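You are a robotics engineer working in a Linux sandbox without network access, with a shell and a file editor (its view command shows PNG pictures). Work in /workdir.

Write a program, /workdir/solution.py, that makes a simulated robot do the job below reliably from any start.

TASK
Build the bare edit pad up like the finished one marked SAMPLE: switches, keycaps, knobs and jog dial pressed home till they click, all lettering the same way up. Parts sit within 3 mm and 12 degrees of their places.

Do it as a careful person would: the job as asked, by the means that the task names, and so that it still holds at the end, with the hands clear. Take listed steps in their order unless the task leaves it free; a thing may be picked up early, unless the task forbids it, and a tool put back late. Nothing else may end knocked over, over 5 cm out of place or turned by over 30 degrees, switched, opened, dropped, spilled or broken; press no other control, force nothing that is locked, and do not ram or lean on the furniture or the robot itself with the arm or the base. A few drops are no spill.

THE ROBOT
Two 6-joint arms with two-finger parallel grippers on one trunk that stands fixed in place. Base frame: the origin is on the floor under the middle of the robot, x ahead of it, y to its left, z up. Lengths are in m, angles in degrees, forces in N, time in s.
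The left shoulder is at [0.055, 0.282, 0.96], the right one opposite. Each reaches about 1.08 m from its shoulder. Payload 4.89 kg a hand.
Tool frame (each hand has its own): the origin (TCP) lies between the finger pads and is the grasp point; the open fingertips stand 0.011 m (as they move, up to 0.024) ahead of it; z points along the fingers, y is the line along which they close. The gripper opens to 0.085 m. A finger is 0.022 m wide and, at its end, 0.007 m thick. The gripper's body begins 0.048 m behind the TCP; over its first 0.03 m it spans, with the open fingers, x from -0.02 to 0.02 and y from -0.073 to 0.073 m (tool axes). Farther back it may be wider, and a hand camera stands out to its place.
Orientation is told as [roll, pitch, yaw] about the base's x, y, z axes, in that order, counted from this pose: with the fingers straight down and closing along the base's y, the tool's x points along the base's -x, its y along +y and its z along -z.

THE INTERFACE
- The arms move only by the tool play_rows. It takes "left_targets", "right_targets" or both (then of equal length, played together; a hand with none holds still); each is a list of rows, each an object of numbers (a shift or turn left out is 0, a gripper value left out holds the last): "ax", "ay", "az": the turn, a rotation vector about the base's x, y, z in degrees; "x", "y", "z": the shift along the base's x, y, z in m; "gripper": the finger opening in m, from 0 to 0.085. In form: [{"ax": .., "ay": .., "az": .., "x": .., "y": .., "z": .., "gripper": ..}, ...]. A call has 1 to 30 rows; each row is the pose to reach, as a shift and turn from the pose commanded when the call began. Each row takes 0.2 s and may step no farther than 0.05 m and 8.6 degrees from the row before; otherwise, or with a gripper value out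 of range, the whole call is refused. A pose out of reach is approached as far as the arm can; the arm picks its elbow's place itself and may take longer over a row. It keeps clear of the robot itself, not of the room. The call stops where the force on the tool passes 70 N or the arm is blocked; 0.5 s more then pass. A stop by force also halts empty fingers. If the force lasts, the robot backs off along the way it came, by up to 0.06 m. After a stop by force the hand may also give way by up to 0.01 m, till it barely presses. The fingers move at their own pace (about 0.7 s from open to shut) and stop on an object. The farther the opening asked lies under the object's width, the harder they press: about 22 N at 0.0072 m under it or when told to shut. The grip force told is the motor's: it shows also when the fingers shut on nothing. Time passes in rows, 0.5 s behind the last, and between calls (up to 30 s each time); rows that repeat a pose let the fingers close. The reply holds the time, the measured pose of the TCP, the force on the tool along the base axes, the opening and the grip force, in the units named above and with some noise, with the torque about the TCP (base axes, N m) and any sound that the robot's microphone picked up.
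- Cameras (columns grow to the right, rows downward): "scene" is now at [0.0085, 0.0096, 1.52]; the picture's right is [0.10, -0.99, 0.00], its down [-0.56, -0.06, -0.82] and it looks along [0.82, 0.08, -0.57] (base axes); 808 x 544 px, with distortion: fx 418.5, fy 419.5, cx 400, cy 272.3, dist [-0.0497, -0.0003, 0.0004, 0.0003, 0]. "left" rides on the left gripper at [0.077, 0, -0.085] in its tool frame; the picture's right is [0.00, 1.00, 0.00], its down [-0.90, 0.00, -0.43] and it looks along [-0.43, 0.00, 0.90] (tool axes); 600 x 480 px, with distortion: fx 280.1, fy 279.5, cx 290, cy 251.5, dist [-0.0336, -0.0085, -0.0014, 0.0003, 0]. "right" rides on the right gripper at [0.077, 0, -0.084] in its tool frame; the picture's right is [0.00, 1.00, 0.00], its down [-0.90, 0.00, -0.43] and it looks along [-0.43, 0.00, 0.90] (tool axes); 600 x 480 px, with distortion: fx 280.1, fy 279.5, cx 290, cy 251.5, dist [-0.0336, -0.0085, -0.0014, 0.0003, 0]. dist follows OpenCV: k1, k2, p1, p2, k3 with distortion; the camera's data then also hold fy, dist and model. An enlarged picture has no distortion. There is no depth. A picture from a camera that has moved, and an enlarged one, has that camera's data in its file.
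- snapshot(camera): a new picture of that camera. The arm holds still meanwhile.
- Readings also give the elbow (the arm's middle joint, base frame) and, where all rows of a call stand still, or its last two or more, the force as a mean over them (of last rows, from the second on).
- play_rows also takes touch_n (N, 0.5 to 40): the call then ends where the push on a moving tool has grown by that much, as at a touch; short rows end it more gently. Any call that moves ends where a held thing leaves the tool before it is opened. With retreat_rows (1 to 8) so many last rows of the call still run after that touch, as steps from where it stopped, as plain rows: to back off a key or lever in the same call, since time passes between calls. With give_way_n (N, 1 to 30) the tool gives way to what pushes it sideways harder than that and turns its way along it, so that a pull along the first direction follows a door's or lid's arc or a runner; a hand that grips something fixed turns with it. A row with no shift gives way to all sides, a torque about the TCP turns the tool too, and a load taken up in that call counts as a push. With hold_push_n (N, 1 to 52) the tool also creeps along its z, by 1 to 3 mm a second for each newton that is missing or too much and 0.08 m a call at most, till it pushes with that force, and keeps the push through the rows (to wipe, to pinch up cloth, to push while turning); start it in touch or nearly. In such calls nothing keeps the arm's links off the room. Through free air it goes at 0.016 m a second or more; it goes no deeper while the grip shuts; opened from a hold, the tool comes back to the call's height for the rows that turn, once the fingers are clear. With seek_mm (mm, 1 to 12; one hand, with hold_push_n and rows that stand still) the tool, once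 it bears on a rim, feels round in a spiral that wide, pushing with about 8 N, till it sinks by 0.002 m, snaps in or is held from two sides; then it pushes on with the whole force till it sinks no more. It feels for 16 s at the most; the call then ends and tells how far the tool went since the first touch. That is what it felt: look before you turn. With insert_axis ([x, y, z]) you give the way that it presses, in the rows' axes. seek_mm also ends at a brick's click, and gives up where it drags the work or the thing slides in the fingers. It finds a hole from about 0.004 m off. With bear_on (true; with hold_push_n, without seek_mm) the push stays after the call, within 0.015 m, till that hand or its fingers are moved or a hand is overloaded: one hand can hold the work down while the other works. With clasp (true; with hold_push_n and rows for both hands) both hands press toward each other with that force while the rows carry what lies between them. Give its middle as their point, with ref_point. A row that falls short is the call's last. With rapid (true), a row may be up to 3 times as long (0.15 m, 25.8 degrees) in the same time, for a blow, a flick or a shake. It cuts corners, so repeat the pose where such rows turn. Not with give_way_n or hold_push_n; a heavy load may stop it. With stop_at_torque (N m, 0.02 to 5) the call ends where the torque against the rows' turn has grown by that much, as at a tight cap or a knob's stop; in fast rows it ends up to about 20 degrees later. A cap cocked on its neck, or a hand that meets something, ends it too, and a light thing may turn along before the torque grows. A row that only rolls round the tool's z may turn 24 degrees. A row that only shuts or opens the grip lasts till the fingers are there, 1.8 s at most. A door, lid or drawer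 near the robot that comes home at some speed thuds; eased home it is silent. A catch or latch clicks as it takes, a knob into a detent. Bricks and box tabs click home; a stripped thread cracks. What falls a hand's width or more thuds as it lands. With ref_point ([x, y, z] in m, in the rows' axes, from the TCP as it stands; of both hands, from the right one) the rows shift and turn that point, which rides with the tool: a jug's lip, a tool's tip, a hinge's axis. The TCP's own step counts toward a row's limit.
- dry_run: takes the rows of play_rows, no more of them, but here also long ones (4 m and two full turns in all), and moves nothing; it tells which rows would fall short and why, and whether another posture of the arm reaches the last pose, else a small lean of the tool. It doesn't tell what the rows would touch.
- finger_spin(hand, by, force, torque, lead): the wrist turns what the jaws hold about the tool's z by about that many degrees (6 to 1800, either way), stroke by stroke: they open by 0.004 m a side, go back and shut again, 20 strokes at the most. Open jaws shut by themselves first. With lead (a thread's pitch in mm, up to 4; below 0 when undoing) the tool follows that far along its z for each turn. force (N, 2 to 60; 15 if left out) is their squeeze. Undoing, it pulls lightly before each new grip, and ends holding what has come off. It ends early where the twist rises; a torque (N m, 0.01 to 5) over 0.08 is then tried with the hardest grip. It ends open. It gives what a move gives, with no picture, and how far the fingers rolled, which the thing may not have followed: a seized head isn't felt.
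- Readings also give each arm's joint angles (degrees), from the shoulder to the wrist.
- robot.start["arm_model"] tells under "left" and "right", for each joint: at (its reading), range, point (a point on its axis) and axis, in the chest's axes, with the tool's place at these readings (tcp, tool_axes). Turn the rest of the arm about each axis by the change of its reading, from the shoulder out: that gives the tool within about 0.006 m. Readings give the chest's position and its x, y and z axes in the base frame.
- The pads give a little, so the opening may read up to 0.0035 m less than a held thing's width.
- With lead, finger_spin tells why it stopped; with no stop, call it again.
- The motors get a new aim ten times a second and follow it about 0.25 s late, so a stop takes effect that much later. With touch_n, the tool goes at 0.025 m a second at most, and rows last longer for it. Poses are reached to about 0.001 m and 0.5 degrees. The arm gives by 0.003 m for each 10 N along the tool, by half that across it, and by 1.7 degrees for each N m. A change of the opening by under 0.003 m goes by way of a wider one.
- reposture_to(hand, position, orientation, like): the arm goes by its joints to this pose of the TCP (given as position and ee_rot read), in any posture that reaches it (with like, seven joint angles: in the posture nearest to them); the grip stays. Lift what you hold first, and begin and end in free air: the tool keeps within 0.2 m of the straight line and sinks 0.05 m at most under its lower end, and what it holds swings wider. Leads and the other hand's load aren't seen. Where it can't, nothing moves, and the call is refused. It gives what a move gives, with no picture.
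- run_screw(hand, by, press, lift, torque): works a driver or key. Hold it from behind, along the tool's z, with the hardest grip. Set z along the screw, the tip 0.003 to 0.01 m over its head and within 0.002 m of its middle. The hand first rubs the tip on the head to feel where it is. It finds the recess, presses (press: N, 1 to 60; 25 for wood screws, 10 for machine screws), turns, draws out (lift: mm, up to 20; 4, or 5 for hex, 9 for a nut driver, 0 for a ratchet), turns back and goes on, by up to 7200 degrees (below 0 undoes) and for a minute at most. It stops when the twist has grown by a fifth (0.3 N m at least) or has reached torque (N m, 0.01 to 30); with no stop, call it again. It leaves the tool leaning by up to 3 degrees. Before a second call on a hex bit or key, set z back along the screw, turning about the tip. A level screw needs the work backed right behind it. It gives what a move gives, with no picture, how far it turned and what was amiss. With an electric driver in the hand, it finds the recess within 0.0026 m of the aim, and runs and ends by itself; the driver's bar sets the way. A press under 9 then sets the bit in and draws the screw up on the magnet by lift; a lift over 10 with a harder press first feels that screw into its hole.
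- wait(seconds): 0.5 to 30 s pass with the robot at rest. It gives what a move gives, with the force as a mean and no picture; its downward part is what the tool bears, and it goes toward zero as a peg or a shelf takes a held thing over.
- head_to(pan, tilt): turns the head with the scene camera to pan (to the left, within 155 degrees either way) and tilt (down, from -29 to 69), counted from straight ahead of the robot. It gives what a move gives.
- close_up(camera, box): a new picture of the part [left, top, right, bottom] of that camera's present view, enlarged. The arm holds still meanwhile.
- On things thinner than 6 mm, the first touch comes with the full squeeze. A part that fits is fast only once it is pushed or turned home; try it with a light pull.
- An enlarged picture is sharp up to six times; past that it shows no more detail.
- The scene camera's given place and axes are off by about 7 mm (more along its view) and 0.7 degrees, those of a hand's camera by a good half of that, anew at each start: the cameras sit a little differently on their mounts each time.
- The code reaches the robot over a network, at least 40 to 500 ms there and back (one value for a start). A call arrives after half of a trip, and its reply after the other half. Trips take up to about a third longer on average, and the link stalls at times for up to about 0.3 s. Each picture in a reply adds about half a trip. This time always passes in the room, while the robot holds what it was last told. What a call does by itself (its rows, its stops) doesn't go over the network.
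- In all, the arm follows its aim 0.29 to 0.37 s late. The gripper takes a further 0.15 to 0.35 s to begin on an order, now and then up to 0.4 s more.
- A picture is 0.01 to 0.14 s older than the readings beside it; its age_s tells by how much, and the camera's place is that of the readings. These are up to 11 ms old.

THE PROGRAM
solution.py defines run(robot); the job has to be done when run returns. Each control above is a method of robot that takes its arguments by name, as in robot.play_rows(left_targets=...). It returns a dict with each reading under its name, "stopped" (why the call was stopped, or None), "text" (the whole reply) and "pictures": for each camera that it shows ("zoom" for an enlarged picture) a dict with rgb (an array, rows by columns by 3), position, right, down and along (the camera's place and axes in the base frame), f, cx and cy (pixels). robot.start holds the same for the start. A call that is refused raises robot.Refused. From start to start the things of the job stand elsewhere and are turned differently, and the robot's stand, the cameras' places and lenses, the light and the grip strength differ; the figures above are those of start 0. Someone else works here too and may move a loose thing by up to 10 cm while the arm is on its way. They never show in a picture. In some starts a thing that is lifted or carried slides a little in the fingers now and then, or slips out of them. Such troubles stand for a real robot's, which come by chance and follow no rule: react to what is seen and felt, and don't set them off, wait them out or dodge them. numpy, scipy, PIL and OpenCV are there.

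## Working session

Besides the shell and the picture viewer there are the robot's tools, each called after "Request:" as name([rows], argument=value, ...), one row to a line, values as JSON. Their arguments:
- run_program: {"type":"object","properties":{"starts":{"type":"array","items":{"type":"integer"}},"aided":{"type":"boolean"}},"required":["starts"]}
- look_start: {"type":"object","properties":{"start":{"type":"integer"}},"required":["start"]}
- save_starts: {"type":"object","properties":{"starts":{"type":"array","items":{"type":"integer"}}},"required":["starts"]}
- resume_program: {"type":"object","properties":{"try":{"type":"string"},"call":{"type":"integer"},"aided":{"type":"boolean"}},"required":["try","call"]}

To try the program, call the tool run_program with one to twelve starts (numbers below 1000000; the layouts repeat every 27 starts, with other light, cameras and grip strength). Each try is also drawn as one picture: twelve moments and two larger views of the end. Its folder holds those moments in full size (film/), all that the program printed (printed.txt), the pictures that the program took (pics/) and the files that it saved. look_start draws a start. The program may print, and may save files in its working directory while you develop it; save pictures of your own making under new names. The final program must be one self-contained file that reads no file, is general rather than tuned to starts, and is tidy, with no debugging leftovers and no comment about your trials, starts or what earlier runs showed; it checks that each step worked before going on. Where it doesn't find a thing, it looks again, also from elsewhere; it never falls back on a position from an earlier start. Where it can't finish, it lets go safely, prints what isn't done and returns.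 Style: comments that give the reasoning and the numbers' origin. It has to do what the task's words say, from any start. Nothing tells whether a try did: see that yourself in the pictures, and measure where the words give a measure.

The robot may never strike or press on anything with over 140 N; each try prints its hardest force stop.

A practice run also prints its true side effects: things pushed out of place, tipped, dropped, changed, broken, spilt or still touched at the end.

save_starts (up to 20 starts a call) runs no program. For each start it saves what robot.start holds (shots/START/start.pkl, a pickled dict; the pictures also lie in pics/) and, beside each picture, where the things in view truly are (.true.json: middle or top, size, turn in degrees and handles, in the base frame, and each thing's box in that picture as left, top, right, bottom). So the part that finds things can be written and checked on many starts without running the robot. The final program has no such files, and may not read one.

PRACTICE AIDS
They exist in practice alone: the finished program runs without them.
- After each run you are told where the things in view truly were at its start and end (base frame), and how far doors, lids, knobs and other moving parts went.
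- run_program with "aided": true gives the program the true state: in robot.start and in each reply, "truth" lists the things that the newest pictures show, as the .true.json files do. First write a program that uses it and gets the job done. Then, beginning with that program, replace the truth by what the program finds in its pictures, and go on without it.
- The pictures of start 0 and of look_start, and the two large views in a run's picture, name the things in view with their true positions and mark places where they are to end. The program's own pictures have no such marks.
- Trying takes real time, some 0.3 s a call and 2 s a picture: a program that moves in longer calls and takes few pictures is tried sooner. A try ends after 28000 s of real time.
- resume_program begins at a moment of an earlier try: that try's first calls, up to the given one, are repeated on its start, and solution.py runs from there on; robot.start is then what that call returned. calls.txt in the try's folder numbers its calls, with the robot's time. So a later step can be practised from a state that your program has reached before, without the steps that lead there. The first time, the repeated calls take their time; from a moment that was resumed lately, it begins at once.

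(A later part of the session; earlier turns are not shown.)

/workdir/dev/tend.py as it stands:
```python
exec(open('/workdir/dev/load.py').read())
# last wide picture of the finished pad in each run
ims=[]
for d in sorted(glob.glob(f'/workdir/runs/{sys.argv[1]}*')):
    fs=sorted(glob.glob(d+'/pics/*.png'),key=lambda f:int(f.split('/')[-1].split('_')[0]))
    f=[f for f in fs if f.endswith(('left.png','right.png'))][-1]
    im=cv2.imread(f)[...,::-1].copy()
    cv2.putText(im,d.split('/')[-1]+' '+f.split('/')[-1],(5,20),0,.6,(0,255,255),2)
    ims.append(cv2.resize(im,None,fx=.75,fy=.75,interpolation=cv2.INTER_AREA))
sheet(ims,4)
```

Request:
run_program(starts=[145,146,147,148,149,150,151,152,153,154,155,156], aided=false)

```text
start 145: the program ran to its end; ended at 1386 s after 1040 calls; force stops 0; side effects: none; picture: runs/025_start145/film.png
truly, at the start (base frame, m): bare edit pad middle [0.895, 0.15, 0.798], turned -90.0 degrees; key switch middle [0.947, 0.379, 0.787], turned -162.0 degrees; rec keycap middle [0.796, 0.168, 0.786], turned -174.0 degrees; key switch middle [0.824, 0.265, 0.787], turned -41.0 degrees; play keycap middle [0.831, 0.007, 0.786], turned 130.0 degrees; key switch middle [0.892, 0.555, 0.787], turned -7.0 degrees; stop keycap middle [0.875, -0.13, 0.786], turned -87.0 degrees; key switch middle [0.779, 0.049, 0.787], turned 12.0 degrees; loop keycap middle [0.997, 0.254, 0.786], turned -118.0 degrees; key switch middle [0.804, 0.49, 0.787], turned 141.0 degrees; undo keycap middle [0.984, -0.246, 0.786], turned 163.0 degrees; key switch middle [0.78, 0.223, 0.787], turned 83.0 degrees; mark keycap middle [0.926, -0.272, 0.786], turned 5.0 degrees; key switch middle [0.99, 0.167, 0.787], turned 120.0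 degrees; solo keycap middle [0.817, -0.037, 0.786], turned -31.0 degrees; key switch middle [0.811, 0.129, 0.787], turned -106.0 degrees
truly, at the end (base frame, m): bare edit pad middle [0.894, 0.15, 0.798], turned -90.0 degrees; key switch middle [0.914, 0.178, 0.807], turned -90.0 degrees; rec keycap middle [0.874, 0.224, 0.817], turned -90.0 degrees; key switch middle [0.874, 0.155, 0.807], turned -90.0 degrees; play keycap middle [0.874, 0.201, 0.817], turned -90.0 degrees; key switch middle [0.874, 0.201, 0.807], turned -90.0 degrees; stop keycap middle [0.874, 0.178, 0.817], turned -90.0 degrees; key switch middle [0.874, 0.224, 0.807], turned 1.0 degrees; loop keycap middle [0.874, 0.155, 0.817], turned -90.0 degrees; key switch middle [0.874, 0.178, 0.807], turned 180.0 degrees; undo keycap middle [0.914, 0.224, 0.817], turned -90.0 degrees; key switch middle [0.914, 0.155, 0.807], turned 0.0 degrees; mark keycap middle [0.914, 0.201, 0.817], turned -90.0 degrees; key switch middle [0.914, 0.201, 0.807], turned -180.0 degrees; solo keycap middle [0.914, 0.178, 0.817], turned -89.0 degrees; key switch middle [0.914, 0.224, 0.807], turned -90.0 degrees
switch: the hand was stopped on its way down; trying again
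purple keycap: it slipped as it was lifted; trying again
knob: it slipped as it was lifted; trying again
The pad is built up.

start 146: the program ran to its end; ended at 1251 s after 810 calls; force stops 0; side effects: none; picture: runs/025_start146/film.png
truly, at the start (base frame, m): bare edit pad middle [0.895, 0.1, 0.798], turned -90.0 degrees; key switch middle [0.941, 0.432, 0.787], turned -179.0 degrees; rec keycap middle [0.824, -0.044, 0.786], turned -161.0 degrees; key switch middle [0.907, 0.295, 0.787], turned 108.0 degrees; play keycap middle [0.781, 0.125, 0.786], turned -83.0 degrees; key switch middle [0.899, 0.467, 0.787], turned 121.0 degrees; stop keycap middle [0.808, 0.009, 0.786], turned 30.0 degrees; key switch middle [0.992, 0.151, 0.787], turned -71.0 degrees; loop keycap middle [0.777, -0.052, 0.786], turned 142.0 degrees; key switch middle [0.98, 0.329, 0.787], turned 119.0 degrees; undo keycap middle [0.822, -0.108, 0.786], turned -58.0 degrees; key switch middle [0.857, 0.412, 0.787], turned 59.0 degrees; mark keycap middle [0.804, -0.207, 0.786], turned 59.0 degrees; key switch middle [0.905, 0.402, 0.787], turned 173.0 degrees; solo keycap middle [0.796, 0.164, 0.786], turned 63.0 degrees; key switch middle [0.989, 0.058, 0.787], turned -144.0 degrees
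truly, at the end (base frame, m): bare edit pad middle [0.894, 0.1, 0.798], turned -90.0 degrees; key switch middle [0.914, 0.151, 0.807], turned 90.0 degrees; rec keycap middle [0.874, 0.174, 0.817], turned -90.0 degrees; key switch middle [0.874, 0.105, 0.807], turned -180.0 degrees; play keycap middle [0.874, 0.151, 0.817], turned -90.0 degrees; key switch middle [0.874, 0.174, 0.807], turned 90.0 degrees; stop keycap middle [0.874, 0.128, 0.817], turned -90.0 degrees; key switch middle [0.914, 0.174, 0.807], turned -90.0 degrees; loop keycap middle [0.874, 0.105, 0.817], turned -90.0 degrees; key switch middle [0.914, 0.128, 0.807], turned 1.0 degrees; undo keycap middle [0.914, 0.174, 0.817], turned -90.0 degrees; key switch middle [0.874, 0.128, 0.807], turned 90.0 degrees; mark keycap middle [0.914, 0.151, 0.817], turned -90.0 degrees; key switch middle [0.874, 0.151, 0.807], turned 90.0 degrees; solo keycap middle [0.914, 0.128, 0.817], turned -90.0 degrees; key switch middle [0.914, 0.105, 0.807], turned -90.0 degrees
The pad is built up.

start 147: the program ran to its end; ended at 1025 s after 774 calls; force stops 0; side effects: none; picture: runs/025_start147/film.png
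truly, at the start (base frame, m): bare edit pad middle [0.795, 0.1, 0.798], turned -90.0 degrees; key switch middle [0.704, 0.201, 0.787], turned 170.0 degrees; rec keycap middle [0.71, 0.13, 0.786], turned -60.0 degrees; key switch middle [0.692, 0.262, 0.787], turned -173.0 degrees; play keycap middle [0.773, -0.308, 0.786], turned -174.0 degrees; key switch middle [0.725, 0.425, 0.787], turned -143.0 degrees; stop keycap middle [0.83, -0.295, 0.786], turned 93.0 degrees; key switch middle [0.881, 0.14, 0.787], turned 145.0 degrees; loop keycap middle [0.894, 0.206, 0.786], turned -21.0 degrees; key switch middle [0.671, 0.335, 0.787], turned -22.0 degrees; undo keycap middle [0.701, -0.011, 0.786], turned -22.0 degrees; key switch middle [0.874, 0.408, 0.787], turned 50.0 degrees; mark keycap middle [0.709, 0.078, 0.786], turned -171.0 degrees; key switch middle [0.704, 0.035, 0.787], turned 58.0 degrees; solo keycap middle [0.72, -0.05, 0.786], turned 102.0 degrees; key switch middle [0.892, 0.051, 0.787], turned -90.0 degrees
truly, at the end (base frame, m): bare edit pad middle [0.795, 0.1, 0.798], turned -90.0 degrees; key switch middle [0.815, 0.151, 0.807], turned -180.0 degrees; rec keycap middle [0.775, 0.174, 0.817], turned -89.0 degrees; key switch middle [0.775, 0.105, 0.807], turned 90.0 degrees; play keycap middle [0.775, 0.151, 0.817], turned -90.0 degrees; stop keycap middle [0.775, 0.128, 0.817], turned -90.0 degrees; key switch middle [0.815, 0.105, 0.807], turned 91.0 degrees; loop keycap middle [0.775, 0.105, 0.817], turned -90.0 degrees; key switch middle [0.775, 0.174, 0.807], turned 0.0 degrees; undo keycap middle [0.815, 0.174, 0.817], turned -90.0 degrees; mark keycap middle [0.815, 0.151, 0.817], turned -90.0 degrees; key switch middle [0.815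, 0.174, 0.807], turned 90.0 degrees; solo keycap middle [0.815, 0.128, 0.817], turned -90.0 degrees; save keycap middle [0.815, 0.105, 0.817], turned -90.0 degrees; small pad knob middle [0.824, 0.064, 0.814], turned 160.0 degrees; small pad knob middle [0.824, 0.026, 0.814], turned -168.0 degrees
The pad is built up.

start 148: the program ran to its end; ended at 1297 s after 813 calls; force stops 0; side effects: none; picture: runs/025_start148/film.png
truly, at the start (base frame, m): bare edit pad middle [0.845, 0.05, 0.798], turned -90.0 degrees; key switch middle [0.886, 0.204, 0.787], turned 38.0 degrees; rec keycap middle [0.757, 0.155, 0.786], turned -59.0 degrees; key switch middle [0.939, 0.096, 0.787], turned -121.0 degrees; play keycap middle [0.773, -0.217, 0.786], turned -47.0 degrees; key switch middle [0.929, 0.298, 0.787], turned 32.0 degrees; stop keycap middle [0.732, -0.206, 0.786], turned -51.0 degrees; key switch middle [0.761, 0.093, 0.787], turned 121.0 degrees; loop keycap middle [0.943, -0.073, 0.786], turned -50.0 degrees; key switch middle [0.737, 0.23, 0.787], turned -128.0 degrees; undo keycap middle [0.744, 0.014, 0.786], turned -101.0 degrees; key switch middle [0.857, 0.355, 0.787], turned -176.0 degrees; mark keycap middle [0.749, -0.255, 0.786], turned 180.0 degrees; key switch middle [0.733, 0.287, 0.787], turned 77.0 degrees; solo keycap middle [0.735, -0.03, 0.786], turned 113.0 degrees; key switch middle [0.872, 0.27, 0.787], turned 44.0 degrees
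truly, at the end (base frame, m): bare edit pad middle [0.845, 0.05, 0.798], turned -90.0 degrees; key switch middle [0.865, 0.078, 0.807], turned 90.0 degrees; rec keycap middle [0.825, 0.124, 0.817], turned -90.0 degrees; play keycap middle [0.825, 0.101, 0.817], turned -90.0 degrees; key switch middle [0.865, 0.055, 0.807], turned 90.0 degrees; stop keycap middle [0.825, 0.078, 0.817], turned -90.0 degrees; key switch middle [0.865, 0.124, 0.807], turned 90.0 degrees; loop keycap middle [0.825, 0.055, 0.817], turned -90.0 degrees; key switch middle [0.825, 0.078, 0.807], turned 180.0 degrees; undo keycap middle [0.865, 0.124, 0.817], turned -90.0 degrees; mark keycap middle [0.865, 0.101, 0.817], turned -90.0 degrees; key switch middle [0.825, 0.055, 0.807], turned 0.0 degrees; solo keycap middle [0.865, 0.078, 0.817], turned -90.0 degrees; key switch middle [0.825, 0.124, 0.807], turned 0.0 degrees; save keycap middle [0.865, 0.055, 0.817], turned -91.0 degrees; small pad knob middle [0.874, -0.024, 0.814], turned -78.0 degrees
The pad is built up.

start 149: the program ran to its end; ended at 2728 s after 1850 calls; force stops 0; side effects: none; picture: runs/025_start149/film.png
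truly, at the start (base frame, m): bare edit pad middle [0.895, 0.1, 0.798], turned -90.0 degrees; key switch middle [0.907, 0.266, 0.787], turned -107.0 degrees; rec keycap middle [0.831, -0.055, 0.786], turned -97.0 degrees; key switch middle [0.787, 0.297, 0.787], turned -65.0 degrees; play keycap middle [0.786, -0.223, 0.786], turned 95.0 degrees; key switch middle [0.774, 0.387, 0.787], turned 32.0 degrees; stop keycap middle [0.833, -0.185, 0.786], turned 114.0 degrees; key switch middle [0.943, 0.226, 0.787], turned 28.0 degrees; loop keycap middle [0.806, 0.078, 0.786], turned 142.0 degrees; key switch middle [0.807, 0.183, 0.787], turned -145.0 degrees; undo keycap middle [0.773, -0.007, 0.786], turned -173.0 degrees; key switch middle [0.875, 0.431, 0.787], turned -101.0 degrees; mark keycap middle [0.991, -0.01, 0.786], turned -133.0 degrees; key switch middle [0.767, 0.189, 0.787], turned 106.0 degrees; solo keycap middle [0.786, -0.103, 0.786], turned -63.0 degrees; key switch middle [0.981, 0.37, 0.787], turned -49.0 degrees
truly, at the end (base frame, m): bare edit pad middle [0.928, 0.103, 0.798], turned -91.0 degrees; key switch middle [0.909, 0.155, 0.807], turned 179.0 degrees; rec keycap middle [0.909, 0.178, 0.817], turned -91.0 degrees; key switch middle [0.909, 0.178, 0.807], turned -92.0 degrees; play keycap middle [0.909, 0.155, 0.817], turned -91.0 degrees; key switch middle [0.909, 0.132, 0.807], turned 89.0 degrees; stop keycap middle [0.909, 0.132, 0.817], turned -91.0 degrees; key switch middle [0.949, 0.154, 0.807], turned -1.0 degrees; loop keycap middle [0.908, 0.109, 0.817], turned -91.0 degrees; key switch middle [0.949, 0.177, 0.807], turned 179.0 degrees; undo keycap middle [0.949, 0.177, 0.817], turned -91.0 degrees; key switch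 middle [0.949, 0.131, 0.807], turned -91.0 degrees; mark keycap middle [0.949, 0.154, 0.817], turned -91.0 degrees; key switch middle [0.908, 0.109, 0.807], turned 179.0 degrees; solo keycap middle [0.949, 0.131, 0.817], turned -91.0 degrees; key switch middle [0.948, 0.108, 0.807], turned -91.0 degrees
switch: the hand can't get there; trying again
orange keycap: the hand was stopped on its way down; trying again
orange keycap: the hand was stopped on its way down; trying again
orange keycap: it is no longer where it was; trying again
orange keycap: the hand was stopped on its way down; trying again
white keycap: it doesn't catch in its seat; trying again
white keycap: it doesn't catch in its seat; trying again
orange keycap: the hand was stopped on its way down; trying again
orange keycap: it slipped as it was lifted; trying again
white keycap: the hand was stopped on its way down; trying again
white keycap: the hand was stopped on its way down; trying again
white keycap: the hand was stopped on its way down; trying again
white keycap: it slipped as it was lifted; trying again
white keycap: it doesn't catch in its seat; trying again
white keycap: it doesn't catch in its seat; trying again
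white keycap: it doesn't catch in its seat; trying again
Not done: white keycap

start 150: the program ran to its end; ended at 1852 s after 1107 calls; force stops 0; side effects: none; picture: runs/025_start150/film.png
truly, at the start (base frame, m): bare edit pad middle [0.895, 0.1, 0.798], turned -90.0 degrees; key switch middle [0.867, 0.455, 0.787], turned -5.0 degrees; rec keycap middle [0.996, 0.189, 0.786], turned -121.0 degrees; key switch middle [0.978, 0.084, 0.787], turned 134.0 degrees; play keycap middle [0.844, -0.127, 0.786], turned 177.0 degrees; key switch middle [0.836, -0.041, 0.787], turned 27.0 degrees; stop keycap middle [0.822, -0.252, 0.786], turned -48.0 degrees; key switch middle [0.916, 0.23, 0.787], turned 117.0 degrees; loop keycap middle [0.997, 0.14, 0.786], turned -35.0 degrees; key switch middle [0.878, 0.39, 0.787], turned 6.0 degrees; undo keycap middle [0.946, -0.308, 0.786], turned -127.0 degrees; key switch middle [0.974, 0.42, 0.787], turned -119.0 degrees; mark keycap middle [0.981, 0.008, 0.786], turned 63.0 degrees; key switch middle [0.81, 0.126, 0.787], turned 134.0 degrees; solo keycap middle [0.808, 0.044, 0.786], turned 117.0 degrees; key switch middle [0.965, 0.231, 0.787], turned 115.0 degrees
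truly, at the end (base frame, m): bare edit pad middle [0.895, 0.1, 0.798], turned -90.0 degrees; rec keycap middle [0.874, 0.174, 0.817], turned -89.0 degrees; play keycap middle [0.874, 0.151, 0.817], turned -90.0 degrees; stop keycap middle [0.874, 0.128, 0.817], turned -90.0 degrees; loop keycap middle [0.875, 0.105, 0.817], turned -90.0 degrees; undo keycap middle [0.914, 0.174, 0.817], turned -90.0 degrees; key switch middle [0.915, 0.105, 0.807], turned 180.0 degrees; mark keycap middle [0.914, 0.151, 0.817], turned -90.0 degrees; key switch middle [0.914, 0.174, 0.807], turned -180.0 degrees; solo keycap middle [0.914, 0.128, 0.817], turned -90.0 degrees; key switch middle [0.875, 0.105, 0.807], turned 0.0 degrees; save keycap middle [0.915, 0.105, 0.817], turned -90.0 degrees; small pad knob middle [0.924, 0.064, 0.814], turned 68.0 degrees; small pad knob middle [0.924, 0.026, 0.814], turned 82.0 degrees; jog dial middle [0.878, 0.045, 0.814], turned -3.0 degrees; f two piano key middle [0.637, -0.567, 0.67], turned to -0.0 degrees (shut 0.0, open 3.0)
truly, parts that move: f two piano key turns from 0 (shut) to 3 (open) degrees: -0 at the start, -0 to -0 on the way, -0 at the end
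switch: the arm didn't arrive: stopped in row 1 (left hand): the held thing left the tool; the commanded pose is now the measured one; trying again
switch: the fingers didn't close on its sides; trying again
switch: the arm didn't arrive: stopped in row 4 (left hand): the held thing left the tool; the commanded pose is now the measured one; trying again
switch: it slipped as it was lifted; trying again
The pad is built up.

start 151: the program ran to its end; ended at 1214 s after 882 calls; force stops 0; side effects: none; picture: runs/025_start151/film.png
truly, at the start (base frame, m): bare edit pad middle [0.846, 0.189, 0.798], turned -89.0 degrees; key switch middle [0.734, 0.509, 0.787], turned -145.0 degrees; rec keycap middle [0.708, 0.101, 0.786], turned 71.0 degrees; key switch middle [0.692, 0.051, 0.787], turned 159.0 degrees; play keycap middle [0.748, -0.232, 0.786], turned 78.0 degrees; key switch middle [0.826, 0.498, 0.787], turned 8.0 degrees; stop keycap middle [0.785, 0.063, 0.786], turned 48.0 degrees; key switch middle [0.748, 0.277, 0.787], turned -137.0 degrees; loop keycap middle [0.683, 0.253, 0.786], turned 93.0 degrees; key switch middle [0.751, 0.121, 0.787], turned 141.0 degrees; undo keycap middle [0.711, -0.186, 0.786], turned 108.0 degrees; key switch middle [0.71, 0.583, 0.787], turned 42.0 degrees; mark keycap middle [0.73, -0.058, 0.786], turned -84.0 degrees; key switch middle [0.83, 0.334, 0.787], turned -56.0 degrees; solo keycap middle [0.747, 0.181, 0.786], turned 14.0 degrees; key switch middle [0.672, 0.165, 0.787], turned -128.0 degrees
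truly, at the end (base frame, m): bare edit pad middle [0.842, 0.189, 0.798], turned -91.0 degrees; rec keycap middle [0.823, 0.264, 0.817], turned -92.0 degrees; key switch middle [0.862, 0.217, 0.807], turned 89.0 degrees; play keycap middle [0.823, 0.241, 0.817], turned -91.0 degrees; stop keycap middle [0.822, 0.218, 0.817], turned -91.0 degrees; loop keycap middle [0.822, 0.195, 0.817], turned -92.0 degrees; key switch middle [0.863, 0.263, 0.807], turned 179.0 degrees; undo keycap middle [0.863, 0.263, 0.817], turned -92.0 degrees; key switch middle [0.862, 0.194, 0.807], turned 89.0 degrees; mark keycap middle [0.863, 0.24, 0.817], turned -91.0 degrees; key switch middle [0.863, 0.24, 0.807], turned -2.0 degrees; solo keycap middle [0.862, 0.217, 0.817], turned -91.0 degrees; save keycap middle [0.862, 0.194, 0.817], turned -92.0 degrees; small pad knob middle [0.87, 0.153, 0.814], turned 74.0 degrees; small pad knob middle [0.869, 0.115, 0.814], turned -95.0 degrees; jog dial middle [0.824, 0.135, 0.814], turned -34.0 degrees
knob: it doesn't catch in its seat; trying again
The pad is built up.

start 152: the program ran to its end; ended at 1224 s after 740 calls; force stops 0; side effects: none; picture: runs/025_start152/film.png
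truly, at the start (base frame, m): bare edit pad middle [0.795, 0.15, 0.798], turned -90.0 degrees; key switch middle [0.688, 0.244, 0.787], turned -1.0 degrees; rec keycap middle [0.77, 0.012, 0.786], turned 61.0 degrees; key switch middle [0.892, 0.096, 0.787], turned 176.0 degrees; play keycap middle [0.742, -0.144, 0.786], turned 90.0 degrees; key switch middle [0.873, 0.226, 0.787], turned -159.0 degrees; stop keycap middle [0.755, -0.098, 0.786], turned 9.0 degrees; key switch middle [0.83, 0.31, 0.787], turned 76.0 degrees; loop keycap middle [0.682, 0.066, 0.786], turned -85.0 degrees; key switch middle [0.678, 0.293, 0.787], turned 118.0 degrees; undo keycap middle [0.812, -0.248, 0.786], turned -57.0 degrees; key switch middle [0.883, 0.268, 0.787], turned 106.0 degrees; mark keycap middle [0.884, 0.143, 0.786], turned 161.0 degrees; key switch middle [0.816, 0.363, 0.787], turned -110.0 degrees; solo keycap middle [0.727, -0.047, 0.786], turned -50.0 degrees; key switch middle [0.729, -0.006, 0.787], turned 129.0 degrees
truly, at the end (base frame, m): bare edit pad middle [0.794, 0.15, 0.798], turned -90.0 degrees; key switch middle [0.814, 0.224, 0.807], turned 0.0 degrees; rec keycap middle [0.774, 0.224, 0.817], turned -91.0 degrees; play keycap middle [0.774, 0.201, 0.817], turned -90.0 degrees; stop keycap middle [0.774, 0.178, 0.817], turned -90.0 degrees; loop keycap middle [0.774, 0.155, 0.817], turned -90.0 degrees; undo keycap middle [0.814, 0.224, 0.817], turned -90.0 degrees; mark keycap middle [0.814, 0.201, 0.817], turned -90.0 degrees; key switch middle [0.774, 0.224, 0.807], turned -91.0 degrees; solo keycap middle [0.814, 0.178, 0.817], turned -90.0 degrees; save keycap middle [0.814, 0.155, 0.817], turned -91.0 degrees; small pad knob middle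 [0.823, 0.114, 0.814], turned -92.0 degrees; small pad knob middle [0.823, 0.076, 0.814], turned 175.0 degrees; jog dial middle [0.777, 0.095, 0.814], turned -111.0 degrees; a two piano key middle [0.536, -0.567, 0.67], turned to -0.0 degrees (shut 0.0, open 3.0); g two piano key middle [0.536, -0.542, 0.67], turned to -0.0 degrees (shut 0.0, open 3.0)
truly, parts that move: a two piano key turns from 0 (shut) to 3 (open) degrees: -0 at the start, -0 to -0 on the way, -0 at the end; g two piano key turns from 0 (shut) to 3 (open) degrees: -0 at the start, -0 to -0 on the way, -0 at the end
The pad is built up.

start 153: the program ran to its end; ended at 1538 s after 881 calls; force stops 0; side effects: none; picture: runs/025_start153/film.png
truly, at the start (base frame, m): bare edit pad middle [0.845, 0.05, 0.798], turned -90.0 degrees; key switch middle [0.741, 0.121, 0.787], turned 2.0 degrees; rec keycap middle [0.811, -0.116, 0.786], turned -51.0 degrees; key switch middle [0.886, 0.327, 0.787], turned 170.0 degrees; play keycap middle [0.934, -0.328, 0.786], turned 85.0 degrees; key switch middle [0.731, 0.157, 0.787], turned 163.0 degrees; stop keycap middle [0.818, -0.33, 0.786], turned -22.0 degrees; key switch middle [0.933, 0.244, 0.787], turned 38.0 degrees; loop keycap middle [0.725, -0.145, 0.786], turned 62.0 degrees; key switch middle [0.871, 0.234, 0.787], turned 149.0 degrees; undo keycap middle [0.793, -0.178, 0.786], turned -52.0 degrees; key switch middle [0.942, -0.007, 0.787], turned 76.0 degrees; mark keycap middle [0.864, -0.347, 0.786], turned 101.0 degrees; key switch middle [0.911, 0.196, 0.787], turned -44.0 degrees; solo keycap middle [0.748, -0.041, 0.786], turned 131.0 degrees; key switch middle [0.942, 0.083, 0.787], turned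 45.0 degrees
truly, at the end (base frame, m): bare edit pad middle [0.844, 0.05, 0.798], turned -90.0 degrees; key switch middle [0.824, 0.055, 0.807], turned -90.0 degrees; rec keycap middle [0.824, 0.124, 0.817], turned -90.0 degrees; key switch middle [0.824, 0.124, 0.807], turned 180.0 degrees; play keycap middle [0.824, 0.101, 0.817], turned -90.0 degrees; key switch middle [0.864, 0.124, 0.807], turned 180.0 degrees; stop keycap middle [0.824, 0.078, 0.817], turned -90.0 degrees; key switch middle [0.864, 0.078, 0.807], turned 90.0 degrees; loop keycap middle [0.824, 0.055, 0.817], turned -91.0 degrees; undo keycap middle [0.864, 0.124, 0.817], turned -90.0 degrees; mark keycap middle [0.864, 0.101, 0.817], turned -90.0 degrees; key switch middle [0.824, 0.078, 0.807], turned -90.0 degrees; solo keycap middle [0.864, 0.078, 0.817], turned -90.0 degrees; key switch middle [0.864, 0.055, 0.807], turned 0.0 degrees; save keycap middle [0.864, 0.055, 0.817], turned -90.0 degrees; small pad knob middle [0.873, 0.014, 0.814], turned 4.0 degrees
The pad is built up.

start 154: the program ran to its end; ended at 1476 s after 992 calls; force stops 0; side effects: none; picture: runs/025_start154/film.png
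truly, at the start (base frame, m): bare edit pad middle [0.862, 0.0, 0.798], turned 56.0 degrees; key switch middle [0.87, 0.355, 0.787], turned -24.0 degrees; rec keycap middle [0.865, -0.172, 0.786], turned -77.0 degrees; key switch middle [0.948, 0.382, 0.787], turned 4.0 degrees; play keycap middle [0.827, -0.382, 0.786], turned 85.0 degrees; key switch middle [0.847, 0.309, 0.787], turned -133.0 degrees; stop keycap middle [0.824, -0.177, 0.786], turned -139.0 degrees; key switch middle [0.995, 0.043, 0.787], turned -149.0 degrees; loop keycap middle [0.799, -0.138, 0.786], turned -80.0 degrees; key switch middle [0.799, 0.309, 0.787], turned 100.0 degrees; undo keycap middle [0.86, -0.294, 0.786], turned -92.0 degrees; key switch middle [0.921, 0.201, 0.787], turned 95.0 degrees; mark keycap middle [0.822, -0.291, 0.786], turned -19.0 degrees; key switch middle [0.991, -0.056, 0.787], turned 112.0 degrees; solo keycap middle [0.782, -0.207, 0.786], turned 91.0 degrees; key switch middle [0.777, 0.179, 0.787], turned 172.0 degrees
truly, at the end (base frame, m): bare edit pad middle [0.859, -0.003, 0.798], turned 55.0 degrees; key switch middle [0.846, -0.056, 0.807], turned -35.0 degrees; rec keycap middle [0.833, -0.075, 0.817], turned 55.0 degrees; key switch middle [0.833, -0.075, 0.807], turned -34.0 degrees; play keycap middle [0.846, -0.056, 0.817], turned 55.0 degrees; key switch middle [0.859, -0.037, 0.807], turned -125.0 degrees; stop keycap middle [0.859, -0.037, 0.817], turned 54.0 degrees; key switch middle [0.8, -0.052, 0.807], turned -126.0 degrees; loop keycap middle [0.873, -0.018, 0.817], turned 55.0 degrees; key switch middle [0.873, -0.018, 0.807], turned 144.0 degrees; undo keycap middle [0.8, -0.052, 0.817], turned 55.0 degrees; key switch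 middle [0.827, -0.014, 0.807], turned 145.0 degrees; mark keycap middle [0.813, -0.033, 0.817], turned 55.0 degrees; key switch middle [0.84, 0.005, 0.807], turned -125.0 degrees; solo keycap middle [0.827, -0.014, 0.817], turned 55.0 degrees; key switch middle [0.813, -0.033, 0.807], turned -124.0 degrees
switch: it is no longer where it was; trying again
The pad is built up.

start 155: the program ran to its end; ended at 1087 s after 800 calls; force stops 0; side effects: none; picture: runs/025_start155/film.png
truly, at the start (base frame, m): bare edit pad middle [0.795, 0.1, 0.798], turned -90.0 degrees; key switch middle [0.693, 0.18, 0.787], turned 119.0 degrees; rec keycap middle [0.7, -0.003, 0.786], turned 44.0 degrees; key switch middle [0.881, 0.207, 0.787], turned -136.0 degrees; play keycap middle [0.715, -0.08, 0.786], turned 96.0 degrees; key switch middle [0.864, 0.475, 0.787], turned -149.0 degrees; stop keycap middle [0.851, -0.25, 0.786], turned 83.0 degrees; key switch middle [0.89, 0.132, 0.787], turned -135.0 degrees; loop keycap middle [0.693, 0.113, 0.786], turned -63.0 degrees; key switch middle [0.794, 0.468, 0.787], turned 120.0 degrees; undo keycap middle [0.718, -0.122, 0.786], turned 126.0 degrees; key switch middle [0.885, 0.327, 0.787], turned 76.0 degrees; mark keycap middle [0.744, -0.279, 0.786], turned 23.0 degrees; key switch middle [0.874, 0.375, 0.787], turned -65.0 degrees; solo keycap middle [0.672, -0.105, 0.786], turned -42.0 degrees; key switch middle [0.706, 0.409, 0.787], turned -124.0 degrees
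truly, at the end (base frame, m): bare edit pad middle [0.795, 0.1, 0.798], turned -90.0 degrees; key switch middle [0.815, 0.174, 0.807], turned 90.0 degrees; rec keycap middle [0.775, 0.174, 0.817], turned -90.0 degrees; key switch middle [0.815, 0.105, 0.807], turned 180.0 degrees; play keycap middle [0.775, 0.151, 0.817], turned -90.0 degrees; stop keycap middle [0.775, 0.128, 0.817], turned -89.0 degrees; key switch middle [0.815, 0.128, 0.807], turned 180.0 degrees; loop keycap middle [0.775, 0.105, 0.817], turned -90.0 degrees; undo keycap middle [0.815, 0.174, 0.817], turned -90.0 degrees; key switch middle [0.775, 0.105, 0.807], turned 0.0 degrees; mark keycap middle [0.815, 0.151, 0.817], turned -90.0 degrees; key switch middle [0.815, 0.151, 0.807], turned 0.0 degrees; solo keycap middle [0.815, 0.128, 0.817], turned -90.0 degrees; save keycap middle [0.815, 0.105, 0.817], turned -90.0 degrees; small pad knob middle [0.824, 0.026, 0.814], turned 44.0 degrees; small pad knob middle [0.824, 0.064, 0.814], turned -12.0 degrees
The pad is built up.

start 156: the program ran to its end; ended at 1244 s after 868 calls; force stops 0; side effects: none; picture: runs/025_start156/film.png
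truly, at the start (base frame, m): bare edit pad middle [0.795, 0.05, 0.798], turned -90.0 degrees; key switch middle [0.71, -0.034, 0.787], turned -120.0 degrees; rec keycap middle [0.811, 0.175, 0.786], turned -16.0 degrees; key switch middle [0.887, 0.099, 0.787], turned -34.0 degrees; play keycap middle [0.745, -0.243, 0.786], turned 82.0 degrees; key switch middle [0.683, 0.278, 0.787], turned 49.0 degrees; stop keycap middle [0.746, -0.147, 0.786], turned 19.0 degrees; key switch middle [0.672, 0.205, 0.787], turned 62.0 degrees; loop keycap middle [0.883, 0.004, 0.786], turned -135.0 degrees; key switch middle [0.884, 0.135, 0.787], turned -19.0 degrees; undo keycap middle [0.885, -0.047, 0.786], turned 23.0 degrees; key switch middle [0.866, 0.217, 0.787], turned 70.0 degrees; mark keycap middle [0.692, -0.313, 0.786], turned -103.0 degrees; key switch middle [0.708, 0.047, 0.787], turned 114.0 degrees; solo keycap middle [0.718, 0.119, 0.786], turned 2.0 degrees; key switch middle [0.686, -0.101, 0.787], turned -156.0 degrees
truly, at the end (base frame, m): bare edit pad middle [0.794, 0.05, 0.798], turned -90.0 degrees; key switch middle [0.814, 0.124, 0.807], turned -90.0 degrees; rec keycap middle [0.774, 0.124, 0.817], turned -91.0 degrees; key switch middle [0.814, 0.078, 0.807], turned -90.0 degrees; play keycap middle [0.774, 0.101, 0.817], turned -90.0 degrees; key switch middle [0.774, 0.055, 0.807], turned 0.0 degrees; stop keycap middle [0.774, 0.078, 0.817], turned -90.0 degrees; loop keycap middle [0.774, 0.055, 0.817], turned -90.0 degrees; key switch middle [0.814, 0.055, 0.807], turned -90.0 degrees; undo keycap middle [0.814, 0.124, 0.817], turned -90.0 degrees; mark keycap middle [0.814, 0.101, 0.817], turned -90.0 degrees; key switch middle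 [0.814, 0.101, 0.807], turned 180.0 degrees; solo keycap middle [0.814, 0.078, 0.817], turned -90.0 degrees; key switch middle [0.774, 0.124, 0.807], turned 179.0 degrees; save keycap middle [0.814, 0.055, 0.817], turned -90.0 degrees; small pad knob middle [0.823, 0.014, 0.814], turned 13.0 degrees
switch: the arm didn't arrive: stopped in row 2 (left hand): the held thing left the tool; the commanded pose is now the measured one; trying again
The pad is built up.
```

```bash
cd /workdir && export OMP_NUM_THREADS=1 && python dev/tend.py 025 && ls runs/025_start149 && ls runs/025_start149/pics | wc -l && head -c 1500 runs/025_start149/calls.txt; for d in runs/025_*; do echo $d $(grep -ci click $d/calls.txt); done
```

```text
calls.txt
film
film.png
pics
printed.txt
solution.py
1098
1 2.6 s play_rows
2 5.1 s play_rows
3 6.3 s head_to
4 6.3 s snapshot
5 6.4 s close_up
6 6.5 s close_up
7 7.8 s head_to
8 7.8 s snapshot
9 7.9 s close_up
10 8.2 s close_up
11 8.5 s close_up
12 9.7 s close_up
13 11.1 s head_to
14 11.1 s snapshot
15 11.2 s close_up
16 11.6 s close_up
17 12.0 s close_up
18 12.4 s close_up
19 17.3 s play_rows
20 18.3 s wait
21 18.4 s close_up
22 23.3 s play_rows
23 24.4 s wait
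24 24.4 s close_up
25 29.1 s play_rows
26 30.1 s wait
27 30.2 s close_up
28 34.4 s play_rows
29 35.5 s wait
30 35.5 s close_up
31 35.6 s snapshot
32 39.7 s play_rows
33 44.0 s play_rows
34 45.1 s wait
35 45.1 s close_up
36 48.0 s play_rows
37 49.0 s wait
38 49.1 s close_up
39 52.5 s play_rows
40 53.6 s wait
41 53.6 s close_up
42 57.3 s play_rows
43 58.3 s wait
44 58.4 s close_up
45 58.5 s snapshot
46 63.0 s play_rows
47 64.1 s head_to
48 64.1 s snapshot
49 64.2 s close_up
50 68.4 s close_up
51 69.3 s close_up
52 69.7 s close_up
53 70.1 s close_up
54 70.5 s close_up
55 74.6 s play_rows
56 75.6 s wait
57 75.7 s snapshot
58 76.0 s close_up
59 78.8 s play_rows
60 79.8 s wait
61 79.9 s snapshot
62 80.1 s close_up
63 85.6 s play_rows
64 86.6 s wait
65 86.7 s close_up
66 88.2 s play_rows
67 89.2 s play_rows
68 90.5 s play_rows
69 92.0 s play_rows
70 93.0 s play_rows
71 95.9 s play_rows
72 97.0 s wait
73 97.0 s snapshot
74 101.2 s play_rows
75 102.2 s wait
76 102.3 s snapshot
77 104.3 s play_rows
78 108.0 s play_rows
79 110.4 s play_rows
80 111.8 s play_rows
81 112.7 s play_rows
82 runs/025_start145 0
runs/025_start146 0
runs/025_start147 0
runs/025_start148 0
runs/025_start149 0
runs/025_start150 0
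runs/025_start151 0
runs/025_start152 0
runs/025_start153 0
runs/025_start154 0
runs/025_start155 0
runs/025_start156 0
```

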